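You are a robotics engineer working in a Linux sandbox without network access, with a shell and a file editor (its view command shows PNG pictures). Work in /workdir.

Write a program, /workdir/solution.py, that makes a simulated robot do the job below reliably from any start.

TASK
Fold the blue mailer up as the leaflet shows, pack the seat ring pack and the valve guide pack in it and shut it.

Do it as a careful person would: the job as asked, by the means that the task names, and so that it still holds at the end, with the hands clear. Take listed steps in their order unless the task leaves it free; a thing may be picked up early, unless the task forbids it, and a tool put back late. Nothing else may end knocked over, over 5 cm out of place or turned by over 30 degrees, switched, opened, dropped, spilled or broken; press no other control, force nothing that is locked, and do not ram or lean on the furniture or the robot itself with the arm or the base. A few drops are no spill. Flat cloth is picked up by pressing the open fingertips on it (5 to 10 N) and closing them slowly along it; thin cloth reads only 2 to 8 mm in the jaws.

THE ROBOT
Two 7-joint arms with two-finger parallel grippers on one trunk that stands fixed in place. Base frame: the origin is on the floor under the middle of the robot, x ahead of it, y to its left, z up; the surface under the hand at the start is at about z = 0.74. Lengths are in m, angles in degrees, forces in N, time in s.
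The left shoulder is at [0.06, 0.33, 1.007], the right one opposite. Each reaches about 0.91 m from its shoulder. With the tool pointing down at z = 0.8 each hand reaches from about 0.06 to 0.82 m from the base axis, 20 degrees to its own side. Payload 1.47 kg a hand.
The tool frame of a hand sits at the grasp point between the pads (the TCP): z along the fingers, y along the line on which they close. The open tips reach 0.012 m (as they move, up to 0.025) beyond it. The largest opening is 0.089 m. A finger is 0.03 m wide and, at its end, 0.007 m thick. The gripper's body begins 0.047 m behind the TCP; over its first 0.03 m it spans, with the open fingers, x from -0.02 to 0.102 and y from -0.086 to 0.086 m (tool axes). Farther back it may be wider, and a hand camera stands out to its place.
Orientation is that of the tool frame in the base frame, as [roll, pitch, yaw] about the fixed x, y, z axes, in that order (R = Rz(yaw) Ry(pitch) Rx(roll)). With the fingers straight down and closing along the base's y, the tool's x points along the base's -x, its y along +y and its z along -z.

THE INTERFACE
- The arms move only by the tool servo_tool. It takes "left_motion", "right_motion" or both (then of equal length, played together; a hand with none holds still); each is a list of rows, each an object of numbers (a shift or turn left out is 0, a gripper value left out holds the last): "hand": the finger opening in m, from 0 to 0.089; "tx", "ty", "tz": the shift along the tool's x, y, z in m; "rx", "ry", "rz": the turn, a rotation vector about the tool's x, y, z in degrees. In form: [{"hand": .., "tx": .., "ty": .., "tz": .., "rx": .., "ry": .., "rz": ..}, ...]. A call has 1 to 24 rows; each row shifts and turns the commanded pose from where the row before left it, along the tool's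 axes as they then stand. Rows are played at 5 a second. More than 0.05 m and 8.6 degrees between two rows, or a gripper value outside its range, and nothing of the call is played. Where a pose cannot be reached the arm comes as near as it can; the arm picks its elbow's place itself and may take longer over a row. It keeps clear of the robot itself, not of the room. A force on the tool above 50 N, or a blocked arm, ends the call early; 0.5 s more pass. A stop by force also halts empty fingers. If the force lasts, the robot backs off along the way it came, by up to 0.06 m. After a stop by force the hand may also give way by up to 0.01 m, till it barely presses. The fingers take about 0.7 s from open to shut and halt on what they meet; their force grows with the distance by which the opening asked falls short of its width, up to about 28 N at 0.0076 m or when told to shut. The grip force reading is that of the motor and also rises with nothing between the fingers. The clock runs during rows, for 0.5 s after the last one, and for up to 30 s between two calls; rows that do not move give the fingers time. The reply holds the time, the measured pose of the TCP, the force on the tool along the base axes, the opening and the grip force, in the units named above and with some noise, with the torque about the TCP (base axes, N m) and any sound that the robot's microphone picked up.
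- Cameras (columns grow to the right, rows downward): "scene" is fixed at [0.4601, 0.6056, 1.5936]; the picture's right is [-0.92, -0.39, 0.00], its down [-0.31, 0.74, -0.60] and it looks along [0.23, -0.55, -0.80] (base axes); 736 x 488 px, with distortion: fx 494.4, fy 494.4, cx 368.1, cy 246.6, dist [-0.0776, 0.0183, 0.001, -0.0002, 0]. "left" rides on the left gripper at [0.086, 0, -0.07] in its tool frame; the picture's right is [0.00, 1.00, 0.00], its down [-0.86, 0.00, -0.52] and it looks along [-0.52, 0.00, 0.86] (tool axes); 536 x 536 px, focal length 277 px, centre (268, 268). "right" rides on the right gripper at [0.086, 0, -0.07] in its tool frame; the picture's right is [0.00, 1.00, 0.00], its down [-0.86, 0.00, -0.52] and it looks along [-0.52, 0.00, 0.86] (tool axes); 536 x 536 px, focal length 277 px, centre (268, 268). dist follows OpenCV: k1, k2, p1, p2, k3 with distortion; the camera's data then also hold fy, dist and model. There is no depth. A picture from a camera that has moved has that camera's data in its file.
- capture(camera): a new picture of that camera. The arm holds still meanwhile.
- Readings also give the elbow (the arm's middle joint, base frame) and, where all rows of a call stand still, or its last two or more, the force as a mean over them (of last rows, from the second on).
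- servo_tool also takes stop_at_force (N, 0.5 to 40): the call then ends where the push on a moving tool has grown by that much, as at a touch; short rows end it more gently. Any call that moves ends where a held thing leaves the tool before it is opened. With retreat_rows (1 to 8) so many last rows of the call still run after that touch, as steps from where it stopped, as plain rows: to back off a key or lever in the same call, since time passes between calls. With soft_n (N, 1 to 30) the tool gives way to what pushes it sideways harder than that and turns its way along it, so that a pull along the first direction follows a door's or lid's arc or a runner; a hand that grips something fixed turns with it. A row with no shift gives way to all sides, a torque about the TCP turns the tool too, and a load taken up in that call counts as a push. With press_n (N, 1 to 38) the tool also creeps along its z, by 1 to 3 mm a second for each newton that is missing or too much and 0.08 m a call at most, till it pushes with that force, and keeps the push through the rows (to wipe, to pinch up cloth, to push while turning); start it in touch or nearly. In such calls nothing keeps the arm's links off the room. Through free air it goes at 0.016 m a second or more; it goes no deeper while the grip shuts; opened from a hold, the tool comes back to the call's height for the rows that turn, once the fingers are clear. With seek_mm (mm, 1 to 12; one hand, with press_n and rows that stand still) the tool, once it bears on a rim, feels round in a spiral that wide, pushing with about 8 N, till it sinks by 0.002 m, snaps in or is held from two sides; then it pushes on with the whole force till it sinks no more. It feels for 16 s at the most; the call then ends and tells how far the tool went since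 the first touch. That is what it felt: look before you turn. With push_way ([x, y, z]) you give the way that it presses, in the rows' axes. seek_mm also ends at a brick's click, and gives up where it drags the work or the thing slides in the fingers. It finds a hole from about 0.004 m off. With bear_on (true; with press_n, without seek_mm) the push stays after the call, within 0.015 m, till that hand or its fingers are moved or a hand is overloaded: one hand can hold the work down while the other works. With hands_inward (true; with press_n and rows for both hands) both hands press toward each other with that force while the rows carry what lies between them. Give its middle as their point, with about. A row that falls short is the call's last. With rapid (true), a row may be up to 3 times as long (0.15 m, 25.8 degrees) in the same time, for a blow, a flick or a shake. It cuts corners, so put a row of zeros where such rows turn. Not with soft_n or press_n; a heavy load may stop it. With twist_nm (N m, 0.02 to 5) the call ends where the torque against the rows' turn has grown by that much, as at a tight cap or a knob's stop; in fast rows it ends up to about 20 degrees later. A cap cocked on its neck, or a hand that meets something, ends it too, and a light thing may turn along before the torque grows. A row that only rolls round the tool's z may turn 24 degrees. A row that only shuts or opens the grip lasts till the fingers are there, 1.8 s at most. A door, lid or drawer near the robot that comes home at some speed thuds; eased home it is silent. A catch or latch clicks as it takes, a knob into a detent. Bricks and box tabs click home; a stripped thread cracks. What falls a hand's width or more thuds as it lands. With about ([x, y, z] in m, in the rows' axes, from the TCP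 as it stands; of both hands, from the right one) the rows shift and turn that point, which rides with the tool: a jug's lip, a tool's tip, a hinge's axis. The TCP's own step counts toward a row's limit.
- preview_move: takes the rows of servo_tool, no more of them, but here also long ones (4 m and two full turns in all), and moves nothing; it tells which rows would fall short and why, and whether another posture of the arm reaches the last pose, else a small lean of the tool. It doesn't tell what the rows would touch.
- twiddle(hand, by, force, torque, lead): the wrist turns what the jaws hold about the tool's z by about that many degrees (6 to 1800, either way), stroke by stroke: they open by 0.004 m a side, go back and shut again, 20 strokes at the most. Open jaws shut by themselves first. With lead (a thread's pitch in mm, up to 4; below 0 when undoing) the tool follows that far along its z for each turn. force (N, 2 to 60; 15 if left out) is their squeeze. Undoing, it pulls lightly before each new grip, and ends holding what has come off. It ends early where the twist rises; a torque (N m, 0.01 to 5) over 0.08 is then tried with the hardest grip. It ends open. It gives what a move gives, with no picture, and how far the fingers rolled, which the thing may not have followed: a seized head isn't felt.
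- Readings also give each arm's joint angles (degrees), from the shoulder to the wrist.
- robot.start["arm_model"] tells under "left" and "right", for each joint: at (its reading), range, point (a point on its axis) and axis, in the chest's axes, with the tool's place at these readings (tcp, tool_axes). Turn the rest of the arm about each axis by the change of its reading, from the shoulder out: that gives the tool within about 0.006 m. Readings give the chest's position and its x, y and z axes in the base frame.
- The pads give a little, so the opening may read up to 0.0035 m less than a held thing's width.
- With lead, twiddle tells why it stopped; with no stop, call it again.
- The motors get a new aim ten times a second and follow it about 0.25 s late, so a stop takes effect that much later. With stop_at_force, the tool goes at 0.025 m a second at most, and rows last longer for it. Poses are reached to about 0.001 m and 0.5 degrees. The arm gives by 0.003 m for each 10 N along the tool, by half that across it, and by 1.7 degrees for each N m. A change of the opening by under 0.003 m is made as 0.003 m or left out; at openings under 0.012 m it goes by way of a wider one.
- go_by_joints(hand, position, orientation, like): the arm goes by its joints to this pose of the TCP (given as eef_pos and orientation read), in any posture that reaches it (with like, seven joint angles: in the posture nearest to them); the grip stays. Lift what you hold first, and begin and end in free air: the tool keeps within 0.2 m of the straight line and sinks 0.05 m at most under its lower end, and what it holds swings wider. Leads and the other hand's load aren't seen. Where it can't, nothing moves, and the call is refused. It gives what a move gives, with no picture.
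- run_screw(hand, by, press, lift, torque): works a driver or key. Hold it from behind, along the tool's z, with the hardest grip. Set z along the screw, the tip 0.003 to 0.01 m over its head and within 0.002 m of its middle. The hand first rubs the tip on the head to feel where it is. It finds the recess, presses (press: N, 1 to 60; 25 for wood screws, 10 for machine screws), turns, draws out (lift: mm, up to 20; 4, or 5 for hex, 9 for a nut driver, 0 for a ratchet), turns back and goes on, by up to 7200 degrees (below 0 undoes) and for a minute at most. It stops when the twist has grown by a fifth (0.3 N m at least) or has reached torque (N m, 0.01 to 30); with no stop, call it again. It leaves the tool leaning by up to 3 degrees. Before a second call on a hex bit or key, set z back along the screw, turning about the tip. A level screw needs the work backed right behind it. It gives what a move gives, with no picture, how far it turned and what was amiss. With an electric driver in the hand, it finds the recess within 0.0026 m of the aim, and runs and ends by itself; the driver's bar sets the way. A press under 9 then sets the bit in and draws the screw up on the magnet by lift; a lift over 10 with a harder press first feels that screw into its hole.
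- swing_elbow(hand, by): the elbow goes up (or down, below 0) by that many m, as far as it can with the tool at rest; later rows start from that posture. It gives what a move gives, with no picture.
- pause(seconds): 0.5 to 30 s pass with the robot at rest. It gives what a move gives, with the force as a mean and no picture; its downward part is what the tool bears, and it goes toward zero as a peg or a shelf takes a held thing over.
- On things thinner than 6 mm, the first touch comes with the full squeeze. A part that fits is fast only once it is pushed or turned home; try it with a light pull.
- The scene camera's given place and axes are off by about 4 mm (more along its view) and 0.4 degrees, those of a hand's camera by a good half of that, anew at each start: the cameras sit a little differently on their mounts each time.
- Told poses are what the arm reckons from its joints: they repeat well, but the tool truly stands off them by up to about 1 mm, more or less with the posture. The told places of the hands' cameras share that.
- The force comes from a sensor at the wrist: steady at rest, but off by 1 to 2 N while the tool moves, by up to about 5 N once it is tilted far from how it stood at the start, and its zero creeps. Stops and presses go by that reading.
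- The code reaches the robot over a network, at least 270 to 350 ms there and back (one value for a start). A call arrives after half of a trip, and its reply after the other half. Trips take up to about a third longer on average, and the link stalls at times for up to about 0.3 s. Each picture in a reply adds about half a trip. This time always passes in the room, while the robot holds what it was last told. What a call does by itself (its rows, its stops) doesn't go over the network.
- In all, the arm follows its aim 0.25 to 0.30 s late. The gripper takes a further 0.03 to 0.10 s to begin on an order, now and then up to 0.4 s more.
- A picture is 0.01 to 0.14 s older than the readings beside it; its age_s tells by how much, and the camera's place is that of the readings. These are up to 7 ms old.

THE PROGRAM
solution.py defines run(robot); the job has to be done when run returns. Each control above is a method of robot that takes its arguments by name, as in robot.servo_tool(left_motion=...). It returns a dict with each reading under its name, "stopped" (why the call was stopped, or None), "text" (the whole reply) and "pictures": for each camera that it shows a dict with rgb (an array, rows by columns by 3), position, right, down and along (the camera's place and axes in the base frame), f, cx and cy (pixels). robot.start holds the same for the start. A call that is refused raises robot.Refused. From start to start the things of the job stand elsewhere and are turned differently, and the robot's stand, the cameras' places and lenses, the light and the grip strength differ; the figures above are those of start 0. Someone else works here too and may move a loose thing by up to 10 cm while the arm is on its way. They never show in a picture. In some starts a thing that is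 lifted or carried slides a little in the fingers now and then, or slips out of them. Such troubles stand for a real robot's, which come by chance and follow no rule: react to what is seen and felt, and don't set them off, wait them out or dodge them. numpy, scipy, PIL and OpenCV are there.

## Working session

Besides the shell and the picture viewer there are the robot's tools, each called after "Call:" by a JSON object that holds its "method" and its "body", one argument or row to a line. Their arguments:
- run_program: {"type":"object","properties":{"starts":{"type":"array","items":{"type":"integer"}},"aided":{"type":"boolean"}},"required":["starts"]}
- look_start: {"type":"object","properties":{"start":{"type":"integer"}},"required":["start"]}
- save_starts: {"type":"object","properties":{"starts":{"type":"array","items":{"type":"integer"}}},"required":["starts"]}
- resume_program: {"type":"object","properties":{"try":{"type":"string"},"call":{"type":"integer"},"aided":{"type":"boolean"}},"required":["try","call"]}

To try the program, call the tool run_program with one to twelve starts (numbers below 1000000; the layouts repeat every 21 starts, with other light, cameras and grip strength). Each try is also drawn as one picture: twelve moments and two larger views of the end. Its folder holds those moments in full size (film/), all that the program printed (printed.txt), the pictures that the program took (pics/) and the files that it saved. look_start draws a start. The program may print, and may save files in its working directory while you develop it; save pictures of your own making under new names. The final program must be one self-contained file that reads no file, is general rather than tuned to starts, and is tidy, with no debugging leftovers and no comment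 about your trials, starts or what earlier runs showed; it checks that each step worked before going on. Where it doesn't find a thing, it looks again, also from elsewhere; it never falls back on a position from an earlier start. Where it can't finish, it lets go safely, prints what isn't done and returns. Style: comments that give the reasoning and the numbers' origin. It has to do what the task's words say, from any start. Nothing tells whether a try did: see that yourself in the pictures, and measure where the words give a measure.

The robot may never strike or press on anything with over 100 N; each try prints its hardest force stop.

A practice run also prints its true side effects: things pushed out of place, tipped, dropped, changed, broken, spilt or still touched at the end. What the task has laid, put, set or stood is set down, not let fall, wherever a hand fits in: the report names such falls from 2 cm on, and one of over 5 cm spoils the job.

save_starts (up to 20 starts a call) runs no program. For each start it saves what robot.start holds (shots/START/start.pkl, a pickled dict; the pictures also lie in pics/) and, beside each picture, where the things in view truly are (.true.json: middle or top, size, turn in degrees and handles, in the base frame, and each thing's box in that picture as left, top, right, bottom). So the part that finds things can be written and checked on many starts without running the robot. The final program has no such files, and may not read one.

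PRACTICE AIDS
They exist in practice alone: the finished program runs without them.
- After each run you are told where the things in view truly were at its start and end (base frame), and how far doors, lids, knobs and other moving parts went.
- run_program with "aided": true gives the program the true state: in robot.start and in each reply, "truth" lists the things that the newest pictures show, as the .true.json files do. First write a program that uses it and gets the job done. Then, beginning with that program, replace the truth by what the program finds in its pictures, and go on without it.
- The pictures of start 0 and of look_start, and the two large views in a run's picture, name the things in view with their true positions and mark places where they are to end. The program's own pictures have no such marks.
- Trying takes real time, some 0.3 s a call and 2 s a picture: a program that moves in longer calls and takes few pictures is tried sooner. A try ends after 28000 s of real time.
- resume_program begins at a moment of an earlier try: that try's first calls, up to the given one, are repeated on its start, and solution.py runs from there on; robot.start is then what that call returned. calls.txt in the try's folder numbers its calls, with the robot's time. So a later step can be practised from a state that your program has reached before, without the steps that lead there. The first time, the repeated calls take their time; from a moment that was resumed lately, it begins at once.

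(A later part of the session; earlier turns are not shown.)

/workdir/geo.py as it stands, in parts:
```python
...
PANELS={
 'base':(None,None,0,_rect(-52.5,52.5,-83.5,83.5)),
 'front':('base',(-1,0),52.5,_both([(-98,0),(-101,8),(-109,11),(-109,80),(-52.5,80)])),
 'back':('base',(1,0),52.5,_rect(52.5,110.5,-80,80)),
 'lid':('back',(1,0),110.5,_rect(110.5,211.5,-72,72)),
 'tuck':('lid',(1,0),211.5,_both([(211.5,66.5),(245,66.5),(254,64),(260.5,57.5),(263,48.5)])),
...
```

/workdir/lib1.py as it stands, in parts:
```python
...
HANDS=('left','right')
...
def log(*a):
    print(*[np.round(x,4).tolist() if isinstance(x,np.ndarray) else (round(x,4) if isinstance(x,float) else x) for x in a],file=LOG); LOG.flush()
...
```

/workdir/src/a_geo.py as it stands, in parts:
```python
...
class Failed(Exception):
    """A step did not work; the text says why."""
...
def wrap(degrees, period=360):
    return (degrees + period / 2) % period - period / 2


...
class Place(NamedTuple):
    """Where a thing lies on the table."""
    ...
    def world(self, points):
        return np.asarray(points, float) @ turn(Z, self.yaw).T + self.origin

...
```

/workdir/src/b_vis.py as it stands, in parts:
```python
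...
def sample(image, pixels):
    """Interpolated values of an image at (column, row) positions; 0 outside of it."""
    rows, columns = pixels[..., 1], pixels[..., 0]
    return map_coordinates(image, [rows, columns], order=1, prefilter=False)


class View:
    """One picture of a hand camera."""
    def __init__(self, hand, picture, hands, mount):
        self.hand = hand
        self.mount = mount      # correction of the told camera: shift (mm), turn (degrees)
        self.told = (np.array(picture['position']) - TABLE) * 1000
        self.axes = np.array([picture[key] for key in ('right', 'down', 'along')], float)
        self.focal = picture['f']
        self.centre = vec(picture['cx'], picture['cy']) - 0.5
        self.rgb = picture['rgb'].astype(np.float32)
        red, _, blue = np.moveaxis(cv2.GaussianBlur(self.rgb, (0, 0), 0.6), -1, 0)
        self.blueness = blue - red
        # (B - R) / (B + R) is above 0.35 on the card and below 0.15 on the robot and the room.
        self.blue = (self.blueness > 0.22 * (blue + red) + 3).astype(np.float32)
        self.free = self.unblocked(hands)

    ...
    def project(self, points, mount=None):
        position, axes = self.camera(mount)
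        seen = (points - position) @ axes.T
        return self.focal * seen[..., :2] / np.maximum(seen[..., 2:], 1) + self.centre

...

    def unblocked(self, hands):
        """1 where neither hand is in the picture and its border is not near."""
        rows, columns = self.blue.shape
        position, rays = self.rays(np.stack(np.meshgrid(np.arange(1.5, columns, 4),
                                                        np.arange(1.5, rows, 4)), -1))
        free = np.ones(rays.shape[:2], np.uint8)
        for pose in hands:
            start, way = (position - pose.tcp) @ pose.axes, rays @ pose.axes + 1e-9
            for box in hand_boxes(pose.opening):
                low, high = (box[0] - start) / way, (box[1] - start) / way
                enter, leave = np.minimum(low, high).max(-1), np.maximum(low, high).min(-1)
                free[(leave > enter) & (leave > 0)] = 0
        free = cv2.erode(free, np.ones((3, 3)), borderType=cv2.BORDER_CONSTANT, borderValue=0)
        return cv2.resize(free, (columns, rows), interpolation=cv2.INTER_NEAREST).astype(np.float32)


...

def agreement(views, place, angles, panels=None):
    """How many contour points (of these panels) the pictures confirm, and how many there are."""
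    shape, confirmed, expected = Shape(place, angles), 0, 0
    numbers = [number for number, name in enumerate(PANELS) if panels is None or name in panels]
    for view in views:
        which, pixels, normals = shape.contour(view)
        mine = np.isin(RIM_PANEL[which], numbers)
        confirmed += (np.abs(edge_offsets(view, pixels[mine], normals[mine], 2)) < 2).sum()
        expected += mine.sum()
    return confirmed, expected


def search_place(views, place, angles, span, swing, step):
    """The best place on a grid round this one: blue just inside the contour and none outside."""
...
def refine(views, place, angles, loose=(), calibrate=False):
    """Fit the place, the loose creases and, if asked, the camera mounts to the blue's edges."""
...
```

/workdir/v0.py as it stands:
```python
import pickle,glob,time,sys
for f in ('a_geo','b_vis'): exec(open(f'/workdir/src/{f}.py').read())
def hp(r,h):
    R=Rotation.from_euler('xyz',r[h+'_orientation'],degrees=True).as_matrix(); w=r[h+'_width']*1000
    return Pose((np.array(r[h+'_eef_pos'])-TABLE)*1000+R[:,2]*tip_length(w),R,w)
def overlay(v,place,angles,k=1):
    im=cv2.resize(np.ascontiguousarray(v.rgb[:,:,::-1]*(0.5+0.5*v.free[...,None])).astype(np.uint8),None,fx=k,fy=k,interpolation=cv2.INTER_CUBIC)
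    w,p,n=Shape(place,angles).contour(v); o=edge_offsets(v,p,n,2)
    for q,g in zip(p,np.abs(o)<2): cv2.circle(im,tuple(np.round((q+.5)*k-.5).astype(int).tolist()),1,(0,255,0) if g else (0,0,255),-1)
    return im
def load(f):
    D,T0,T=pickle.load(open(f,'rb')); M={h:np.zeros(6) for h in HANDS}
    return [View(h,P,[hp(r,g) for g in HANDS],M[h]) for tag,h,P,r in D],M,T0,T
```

View /workdir/pics/a.png

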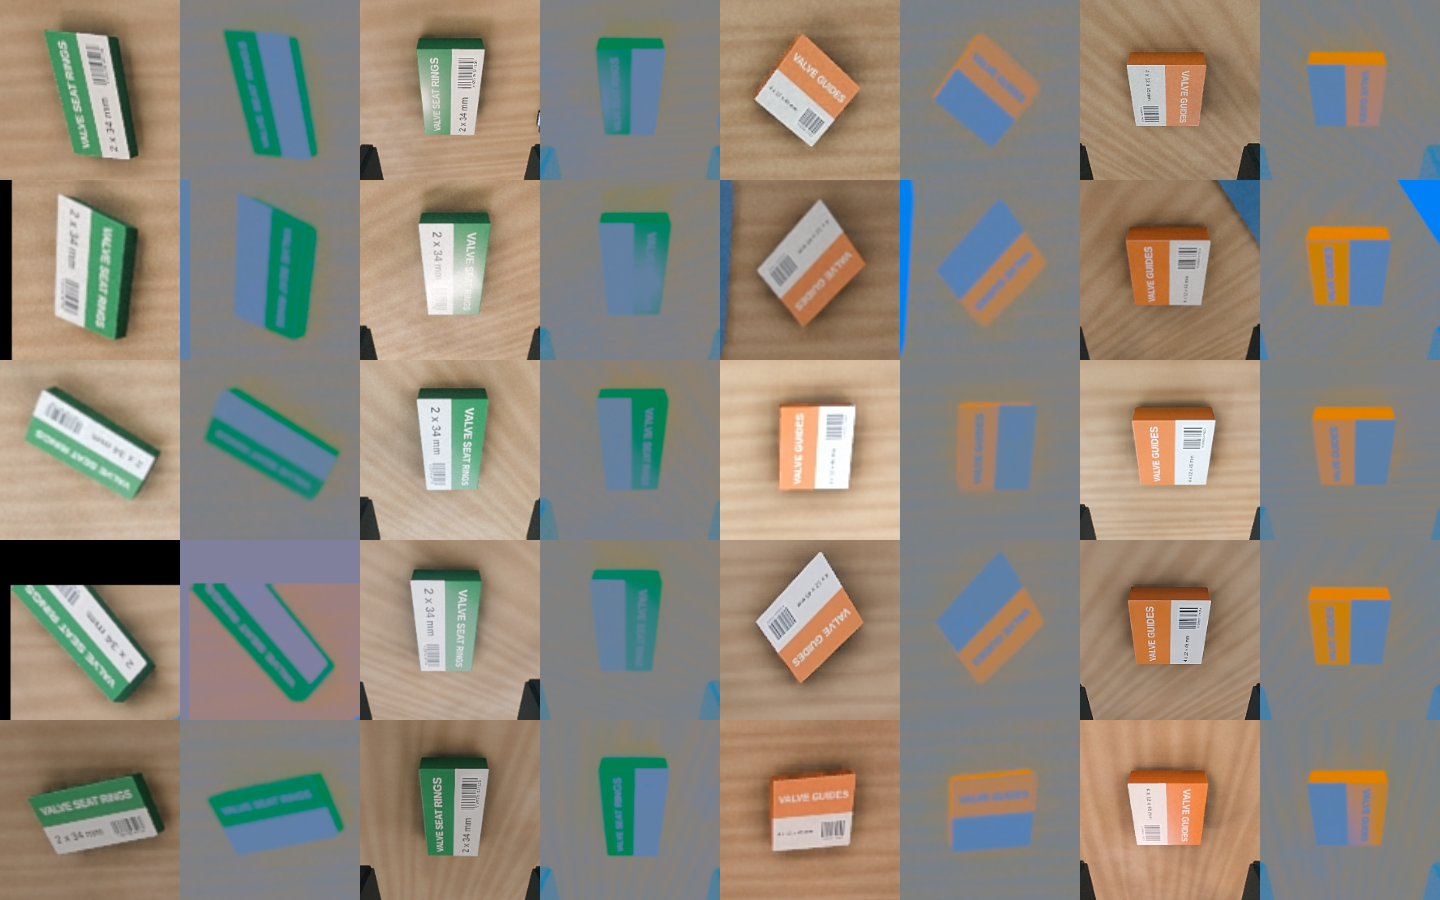

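```bash
cd /workdir; cat > src/c_find.py <<'E'


def scan_crease(views, place, angles, name):
    """The angle of one crease that the pictures confirm best, tried all the way round."""
    panels = [name]
    for child, panel in PANELS.items():
        if panel.parent in panels:
            panels.append(child)
    tried = np.arange(-5, 131, 3.0)
    counts = np.array([agreement(views, place, {**angles, name: angle}, panels, 4) for angle in tried])
    return tried[np.argmax(counts[:, 0] - 0.3 * counts[:, 1])]


def tints(view):
    """log(R / G) and log(B / G) less those of the bare table, which cancels the colour cast."""
    red, green, blue = np.moveaxis(cv2.GaussianBlur(view.rgb, (0, 0), 0.7) + 4, -1, 0)
    tint = np.log([red / green, blue / green])
    rows, columns = np.nonzero((view.free > view.blue) & (red > blue))
    x, y, _ = view.on_level(np.stack([columns, rows], -1), 0).T
    table = (abs(x - 590) < 130) & (abs(y) < 480)     # on the table wherever the robot stands
    if table.sum() < 500:
        raise Failed('the camera does not see the table')
    return tint - np.median(tint[:, rows[table], columns[table]], axis=1)[:, None, None]


def foreign(view, tint):
    """From -1 on wood (its grain varies the tint by 0.04) to 1 on anything else; 0 where hidden."""
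    return np.clip((np.hypot(*tint) - 0.11) / 0.05, -1, 1) * view.free


def find_edge(views):
    """The table's near edge, as a frame on it whose x points into the table."""
    depths, yaws = np.arange(220, 520, 1.0), np.arange(-20, 20, 0.25)
    along = np.outer(np.arange(-350, 351, 10), Y)
    scores = np.zeros((len(yaws), len(depths)))
    for view in views:
        other = foreign(view, tints(view)) * (1 - view.blue)
        for row, yaw in enumerate(yaws):
            lines = Place(0, 0, yaw).world(along) + np.outer(depths, X)[:, None]
            before, behind = (sample(other, view.project(lines + X * gap)) for gap in (-2, 2))
            scores[row] += (np.maximum(before, 0) * np.maximum(-behind, 0)).sum(1)
    if scores.max() < 20:       # 200 mm of it
        raise Failed("the table's edge was not found")
    rows, columns = np.nonzero(scores > 0.9 * scores.max())
    return Place(depths[columns].mean(), 0, yaws[rows].mean())


class Pack(NamedTuple):
    name: str
    size: tuple     # length, width and height, measured in close pictures
    green: bool     # else it is orange


PACKS = (Pack('seat ring pack', (80, 42, 16), True), Pack('valve guide pack', (56, 50, 17), False))


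def find_pack(view, pack):
    """Where the pack lies, from the outline that covers most of what is neither wood nor card."""
    tint = tints(view)
    evidence = np.where(view.blue > 0, -view.free, foreign(view, tint))
    coloured = (tint[0] < -0.5) & (tint[1] < 0.3) if pack.green else tint[0] > 0.17
    coloured = coloured & (view.free > view.blue) & (view.rgb.max(-1) > 30)
    corners = np.array([(x, y, z) for x in (-0.5, 0.5) for y in (-0.5, 0.5) for z in (0, 1)]) * pack.size

    def outline(values):
        hull = cv2.convexHull(np.round(view.project(Place(*values).world(corners)) * 8).astype(np.int32))
        return cv2.fillConvexPoly(np.zeros(evidence.shape, np.uint8), hull, 1, shift=3) > 0

    def climb(values):
        score = evidence[outline(values)].sum()
        for step in (8, 4, 2, 1, 0.5):
            while True:
                tried = values + np.vstack([np.eye(3), -np.eye(3)]) * (step, step, 1.5 * step)
                scores = [evidence[outline(each)].sum() for each in tried]
                if max(scores) <= score:
                    break
                score, values = max(scores), tried[np.argmax(scores)]
        return score, Place(*values)

    _, _, stats, middles = cv2.connectedComponentsWithStats(
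        cv2.morphologyEx(coloured.astype(np.uint8), cv2.MORPH_CLOSE, np.ones((5, 5))))
    for blob in np.argsort(-stats[1:, cv2.CC_STAT_AREA])[:4] + 1:
        x, y, _ = view.on_level(middles[blob], pack.size[2])
        if stats[blob, cv2.CC_STAT_AREA] < 60 or not (250 < x < 850 and abs(y) < 560):    # in reach
            continue
        _, place = max(climb(vec(x, y, yaw)) for yaw in range(0, 180, 45))
        inside = outline(place)
        rim = (cv2.dilate(inside.astype(np.uint8), np.ones((11, 11))) > 0) & ~inside
        if evidence[inside].mean() > 0.4 and evidence[rim].mean() < -0.2 and coloured[inside].mean() > 0.1:
            return place
    return None
E
python3 - <<'E'
s=open('src/b_vis.py').read()
s=s.replace('''    def unblocked(self, hands):''','''    def on_level(self, pixels, height):
        """Where these pixels' rays meet a level plane; far away if they do not point down."""
        position, rays = self.rays(pixels)
        return position + rays * (height - position[2]) / np.minimum(rays[..., 2:], -1e-3)

    def unblocked(self, hands):''')
s=s.replace("def agreement(views, place, angles, panels=None):","def agreement(views, place, angles, panels=None, reach=2):")
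s=s.replace("normals[mine], 2)) < 2).sum()","normals[mine], reach)) < reach).sum()")
open('src/b_vis.py','w').write(s)
E
sed -i "s/('a_geo','b_vis')/('a_geo','b_vis','c_find')/" v0.py
cat > v4.py <<'E'
exec(open('v0.py').read())
for f in sorted(glob.glob('runs/032*/data.pkl')):
    V,M,T0,T=load(f)
    p=search_place(V[:2],Place(540,30,0),{},210,180,14); p=search_place(V[:2],p,{},14,6,7); p,_=refine(V[:6],p,{}); p,_=refine(V[:6],p,{},calibrate=True)
    t0=time.time(); print(f,np.round(find_edge(V[2:4]),1),np.round(find_edge(V[2:3]),1),np.round(find_edge(V[3:4]),1),time.time()-t0)
    for k in PACKS:
        t=T0[k.name]; o=[]; t0=time.time()
        for v in V:
            q=find_pack(v,k); o.append('-' if q is None else '(%.1f %.1f %.0f)'%(q.x-t['centre'][0]*1000,q.y-t['centre'][1]*1000,wrap(q.yaw-t['yaw'],180)))
        print('  ',k.name[:4],*o,'%.1f'%(time.time()-t0))
E
python3 v4.py
```

```text
runs/032_start0/data.pkl [ 3.817e+02  0.000e+00 -3.000e-01] [381.3   0.   -0.6] [ 3.84e+02  0.00e+00 -2.00e-01] 2.094815492630005
   seat - - (1.2 -1.0 -1) - - (1.4 2.6 -0) (3.0 0.9 -1) - 1.2
   valv (-3.4 22.1 -4) (0.2 1.2 -1) - (1.3 0.1 0) (-0.2 5.3 -2) (-1.4 -1.5 1) - (4.9 3.0 0) 0.7
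runs/032_start1/data.pkl [428.5   0.    0. ] [ 4.287e+02  0.000e+00 -2.000e-01] [427.3   0.    0.8] 2.2280170917510986
   seat (-0.6 -0.5 0) - (-2.0 -1.3 0) - - (-2.1 4.8 1) (0.7 -1.0 -0) - 1.4
   valv - (-0.9 0.8 2) - (-1.0 0.6 0) (-2.6 2.4 -3) (-1.2 -0.2 0) - (-2.4 0.2 1) 0.6
runs/032_start14/data.pkl [3.305e+02 0.000e+00 1.000e-01] [ 3.31e+02  0.00e+00 -2.00e-01] [330.    0.    0.4] 1.925262689590454
   seat (-0.7 -1.9 -1) (-27.1 -6.3 -88) (-0.5 -2.4 0) - (0.8 -3.2 -2) (0.6 0.7 0) (-3.1 -3.3 -2) - 0.9
   valv - (-5.1 0.4 -0) - (1.2 -0.5 -1) (0.6 1.7 -0) - - (1.8 -1.5 1) 0.7
runs/032_start19/data.pkl [ 4.32e+02  0.00e+00 -1.00e-01] [ 4.315e+02  0.000e+00 -2.000e-01] [ 4.327e+02  0.000e+00 -1.000e-01] 2.232370138168335
   seat - - (-1.3 -2.0 0) - - - - - 1.1
   valv (-4.3 12.5 26) (-2.6 0.4 0) - (-0.4 -3.2 -1) (-2.7 3.6 -2) (-3.5 -2.4 1) - (1.4 2.1 0) 0.6
runs/032_start8/data.pkl [ 3.32e+02  0.00e+00 -1.00e-01] [331.    0.   -0.4] [ 3.33e+02  0.00e+00 -2.00e-01] 1.997375249862671
   seat (0.9 -0.5 -0) - (0.5 -0.4 -0) - (2.3 -1.5 -3) (0.7 -0.5 -2) (0.1 0.8 0) - 0.8
   valv - (-0.7 -1.9 0) - (0.8 -0.3 -1) (0.3 3.2 1) (1.9 -1.3 1) - (-2.4 0.4 0) 0.5
```

```bash
cd /workdir; cat > v5.py <<'E'
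exec(open('v0.py').read())
rows=[]
def box(im,v,q,size,col):
    C=np.array([(x,y,z) for x in (-.5,.5) for y in (-.5,.5) for z in (0,1)])*size
    cv2.polylines(im,[cv2.convexHull(np.round(v.project(q.world(C))*8).astype(np.int32))],True,col,1,cv2.LINE_AA,shift=3)
for f in sorted(glob.glob('runs/032*/data.pkl')):
    V,M,T0,T=load(f); row=[]
    p=search_place(V[:2],Place(540,30,0),{},210,180,14); p=search_place(V[:2],p,{},14,6,7); p,_=refine(V[:6],p,{}); p,_=refine(V[:6],p,{},calibrate=True)
    for k,v in zip(PACKS,V[6:]):
        t=T0[k.name]; tp=Place(t['centre'][0]*1000,t['centre'][1]*1000,t['yaw']); print(k.name,t['centre'],T.get(k.name,{}).get('centre'))
        e=np.where(v.blue>0,-v.free,foreign(v,tints(v))); im=np.ascontiguousarray(np.dstack([128+100*e]*3).astype(np.uint8)); q=find_pack(v,k)
        box(im,v,tp,k.size,(0,0,255))
        if q: box(im,v,q,k.size,(0,255,0))
        c=v.project(tp.origin).astype(int); row.append(cv2.resize(im[c[1]-90:c[1]+70,c[0]-80:c[0]+80],(320,320)))
    rows.append(np.vstack(row))
cv2.imwrite('pics/a.png',np.hstack(rows))
E
python3 v5.py
```

```text
seat ring pack [0.588, 0.367, 0.748] [0.588, 0.367, 0.748]
valve guide pack [0.574, -0.251, 0.748] [0.574, -0.251, 0.748]
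seat ring pack [0.598, 0.402, 0.748] [0.598, 0.402, 0.748]
valve guide pack [0.61, -0.218, 0.748] [0.61, -0.218, 0.748]
seat ring pack [0.495, 0.361, 0.748] [0.495, 0.361, 0.748]
valve guide pack [0.526, -0.215, 0.748] [0.526, -0.215, 0.748]
seat ring pack [0.66, 0.369, 0.748] [0.66, 0.369, 0.748]
valve guide pack [0.629, -0.207, 0.748] [0.629, -0.207, 0.748]
seat ring pack [0.522, 0.375, 0.748] [0.522, 0.375, 0.748]
valve guide pack [0.515, -0.26, 0.748] [0.515, -0.26, 0.748]
```

View /workdir/pics/a.png

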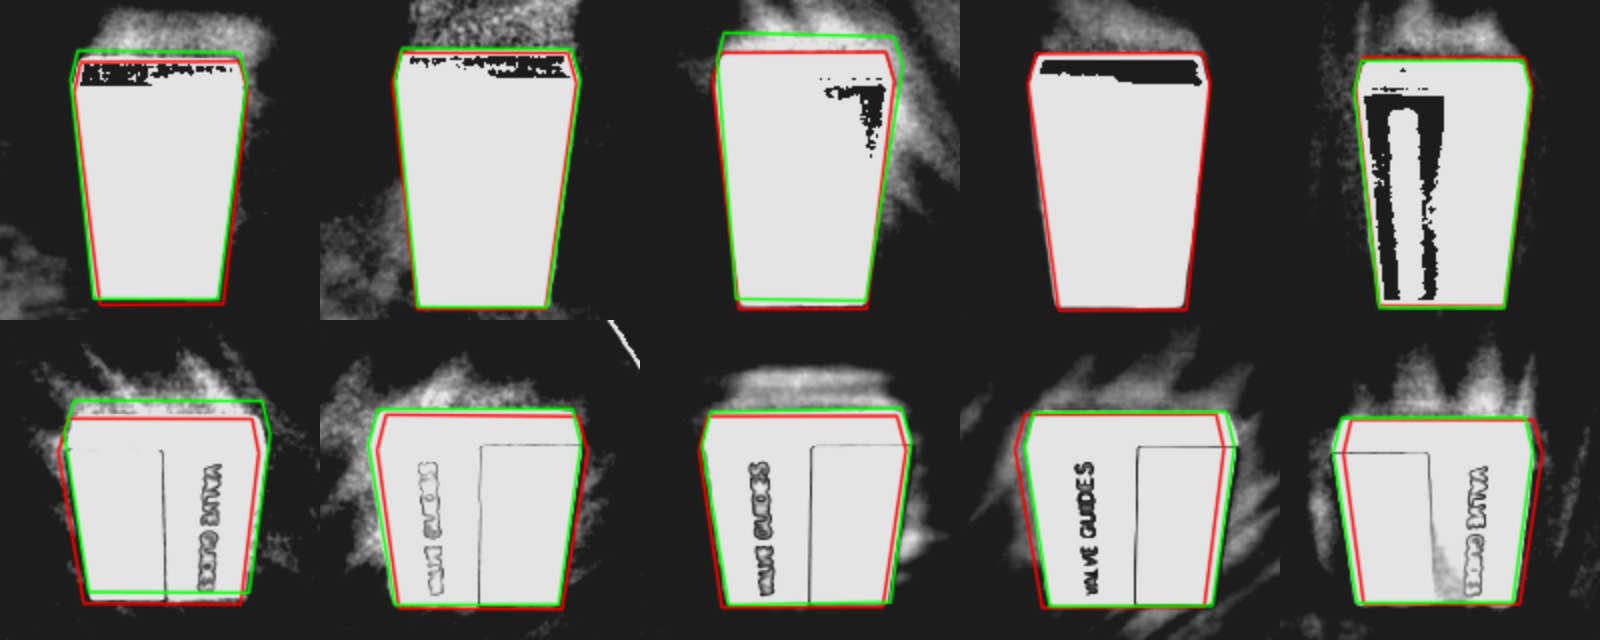

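```bash
cd /workdir; python3 - <<'E'
s=open('src/b_vis.py').read()
s=s.replace("red, _, blue = np.moveaxis(cv2.GaussianBlur(self.rgb","red, green, blue = np.moveaxis(cv2.GaussianBlur(self.rgb")
s=s.replace("self.blue = (self.blueness > 0.22 * (blue + red) + 3).astype(np.float32)","self.blue = ((self.blueness > 0.22 * (blue + red) + 3) & (blue > green)).astype(np.float32)")
open('src/b_vis.py','w').write(s)
s=open('src/c_find.py').read()
s=s.replace('''    """From -1 on wood (its grain varies the tint by 0.04) to 1 on anything else; 0 where hidden."""
    return np.clip((np.hypot(*tint) - 0.11) / 0.05, -1, 1) * view.free''','''    """From -1 on wood to 1 on what is greyer, greener or more orange; 0 where a hand is in the way.

    The grain varies the tint by 0.04, and shadows make the wood up to 0.1 redder.
    """
    beyond = np.max([-tint[0] - 0.1, tint[1] - 0.12, tint[0] - 0.17], axis=0)
    return np.clip(beyond / 0.05, -1, 1) * view.free''')
open('src/c_find.py','w').write(s)
E
python3 v4.py
```

```text
runs/032_start0/data.pkl [ 3.82e+02  0.00e+00 -2.00e-01] [380.3   0.   -0.6] [ 3.827e+02  0.000e+00 -3.000e-01] 2.587428092956543
   seat - - (1.2 -1.0 -1) - - (0.9 2.6 0) (1.0 1.1 -1) - 1.1
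   valv (-1.9 4.1 0) (-0.3 2.2 0) - (0.3 -0.9 -1) (-2.2 3.8 0) (-0.9 -0.5 0) - (1.9 -1.0 1) 0.6Traceback (most recent call last):
  File "/workdir/v4.py", line 5, in <module>
    t0=time.time(); print(f,np.round(find_edge(V[2:4]),1),np.round(find_edge(V[2:3]),1),np.round(find_edge(V[3:4]),1),time.time()-t0)
                                                                   ~~~~~~~~~^^^^^^^^
  File "<string>", line 47, in find_edge
Failed: the table's edge was not found
```

```bash
cd /workdir; python3 - <<'E'
s=open('src/c_find.py').read()
s=s.replace("beyond = np.max([-tint[0] - 0.1, tint[1] - 0.12, tint[0] - 0.17], axis=0)","beyond = np.maximum(tint[1] - tint[0] - 0.15, tint[0] - 0.17)")
open('src/c_find.py','w').write(s)
E
python3 v4.py; cat > v6.py <<'E'
exec(open('v0.py').read())
np.set_printoptions(suppress=True,precision=2)
for s in range(20):
    r=pickle.load(open(f'shots/{s}/start.pkl','rb')); V=[View(h,r['pictures'][h],[hp(r,g) for g in HANDS],np.zeros(6)) for h in HANDS]
    try: e=find_edge(V)
    except Failed as x: print(s,x); continue
    o=[]
    for v in V:
        t=tints(v); g=t[1]-t[0]
        for dx in (-15,15):
            P=v.project(e.world([(dx,y,0) for y in range(-400,400,5)])); ok=(sample(v.free,P)>.9)&(sample(v.blue,P)<.1)
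            o.append(np.percentile(sample(g,P)[ok],[10,50,90]) if ok.sum()>5 else None)
    print(s,np.round(e,1),*o)
E
python3 v6.py
```

```text
runs/032_start0/data.pkl [382.3   0.   -0.5] [381.3   0.   -0.6] [ 3.84e+02  0.00e+00 -2.00e-01] 1.9401400089263916
   seat - - (1.2 -1.5 -1) - - (1.9 6.1 0) (0.5 1.1 -1) - 1.0
   valv (-1.9 4.1 0) (-0.3 2.2 0) - (-0.2 -0.9 0) (-2.2 3.8 0) (-0.9 -0.5 0) - (1.9 -1.0 1) 0.6
runs/032_start1/data.pkl [ 4.29e+02  0.00e+00 -1.00e-01] [ 4.29e+02  0.00e+00 -1.00e-01] [427.8   0.    0.6] 1.9124853610992432
   seat (1.4 -0.0 -1) - (-2.0 -0.3 0) - - (-1.6 10.8 -2) (-0.1 -0.5 -0) - 1.1
   valv (-3.3 2.0 -2) (-0.4 0.8 -1) - (-1.0 0.6 0) (-1.1 1.4 0) (-1.2 0.8 0) - (-1.9 0.2 1) 0.6
runs/032_start14/data.pkl [3.308e+02 0.000e+00 1.000e-01] [ 3.31e+02  0.00e+00 -2.00e-01] [3.31e+02 0.00e+00 2.00e-01] 2.059023380279541
   seat (1.3 -1.4 0) (1.4 1.2 -1) (-1.0 -0.4 -2) - (-0.2 -1.2 0) (1.6 5.2 4) (0.8 0.7 0) - 1.1
   valv - (0.4 -0.6 -1) - (0.7 -1.5 0) (0.6 -1.3 2) (0.4 -1.7 0) - (0.8 -1.5 -0) 0.6
runs/032_start19/data.pkl [ 4.32e+02  0.00e+00 -1.00e-01] [ 4.315e+02  0.000e+00 -2.000e-01] [ 4.325e+02  0.000e+00 -1.000e-01] 1.9623897075653076
   seat - - (-0.3 -1.5 -2) - - (3.4 4.9 -3) (0.8 -0.4 -1) - 1.0
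   valv (-3.3 3.0 -4) (-1.1 1.4 -1) - (0.1 -3.2 -1) (-0.2 3.6 -2) (-2.5 -1.4 0) - (1.9 2.1 -1) 0.5
runs/032_start8/data.pkl [ 3.32e+02  0.00e+00 -2.00e-01] [ 3.313e+02  0.000e+00 -3.000e-01] [333.5   0.   -0.4] 2.425886869430542
   seat (2.9 0.5 1) - (-0.5 0.1 -0) - (-0.6 -1.1 2) (-0.8 4.5 -2) (-0.3 1.4 0) - 0.9
   valv - (-0.2 -2.9 1) - (-0.2 -0.3 1) (-0.2 1.2 0) (0.9 -1.3 0) - (-2.4 -0.6 0) 0.6
0 [381.    0.    0.1] [0.21 0.24 0.25] [-0.05 -0.01  0.05] [0.25 0.28 0.31] [-0.    0.03  0.06]
1 [419.    0.    0.1] [0.21 0.22 0.4 ] [-0.13 -0.04 -0.  ] [0.26 0.29 0.31] [-0.04  0.01  0.07]
2 [374.5   0.    0.1] [0.16 0.18 0.21] [-0.09 -0.02  0.02] [0.22 0.24 0.27] [-0.01  0.02  0.07]
3 [378.    0.    0.1] [0.19 0.21 0.22] [-0.07 -0.02  0.01] [0.25 0.26 0.29] [-0.02  0.02  0.07]
4 [375.    0.   -0.4] [0.2  0.23 0.26] [-0.08 -0.03  0.  ] [0.25 0.27 0.31] [-0.02  0.02  0.04]
5 [329.    0.    0.1] [0.22 0.25 0.29] [-0.13 -0.07  0.01] [0.32 0.34 0.38] [-0.03  0.03  0.06]
6 the table's edge was not found
7 [324.   0.   0.] [0.16 0.17 0.2 ] [-0.1  -0.03 -0.  ] [0.19 0.22 0.25] [-0.02  0.01  0.04]
8 [331.7   0.   -0.4] [0.17 0.21 0.23] [-0.14 -0.05 -0.02] [0.25 0.27 0.31] [-0.02  0.02  0.06]
9 the table's edge was not found
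10 [331.3   0.    0.1] [0.16 0.18 0.2 ] [-0.1  -0.05 -0.03] [0.22 0.24 0.27] [-0.    0.03  0.05]
11 [379.7   0.    0.1] [0.2  0.24 0.27] [-0.12 -0.06 -0.02] [-0.24 -0.23 -0.21] [-0.03 -0.01 -0.01]
12 [378.7   0.    0.3] [0.18 0.21 0.23] [-0.1  -0.05 -0.01] [0.24 0.27 0.28] [-0.06 -0.02  0.02]
13 [330.3   0.   -0.1] [0.22 0.28 0.57] [-0.11 -0.04 -0.01] None None
14 [324.   0.   0.] [0.17 0.2  0.22] [-0.07 -0.03  0.01] [0.19 0.21 0.25] [-0.02  0.01  0.03]
15 [380.3   0.    0.3] [0.23 0.25 0.27] [-0.12 -0.05 -0.02] [0.3  0.32 0.35] [-0.    0.02  0.06]
16 [420.5   0.    0.2] [0.16 0.2  0.22] [-0.1  -0.05  0.  ] [0.23 0.28 0.29] [-0.05  0.01  0.04]
17 [380.    0.   -0.4] [0.21 0.25 0.26] [-0.03 -0.01  0.01] [0.3  0.32 0.35] [0.02 0.06 0.08]
18 [331.5   0.    0.5] [0.18 0.22 0.26] [-0.1  -0.05 -0.03] [0.25 0.27 0.3 ] [-0.    0.02  0.04]
19 [422.2   0.   -0.2] [0.25 0.27 0.3 ] [-0.05 -0.    0.06] [0.26 0.28 0.3 ] [-0.02  0.01  0.03]
```

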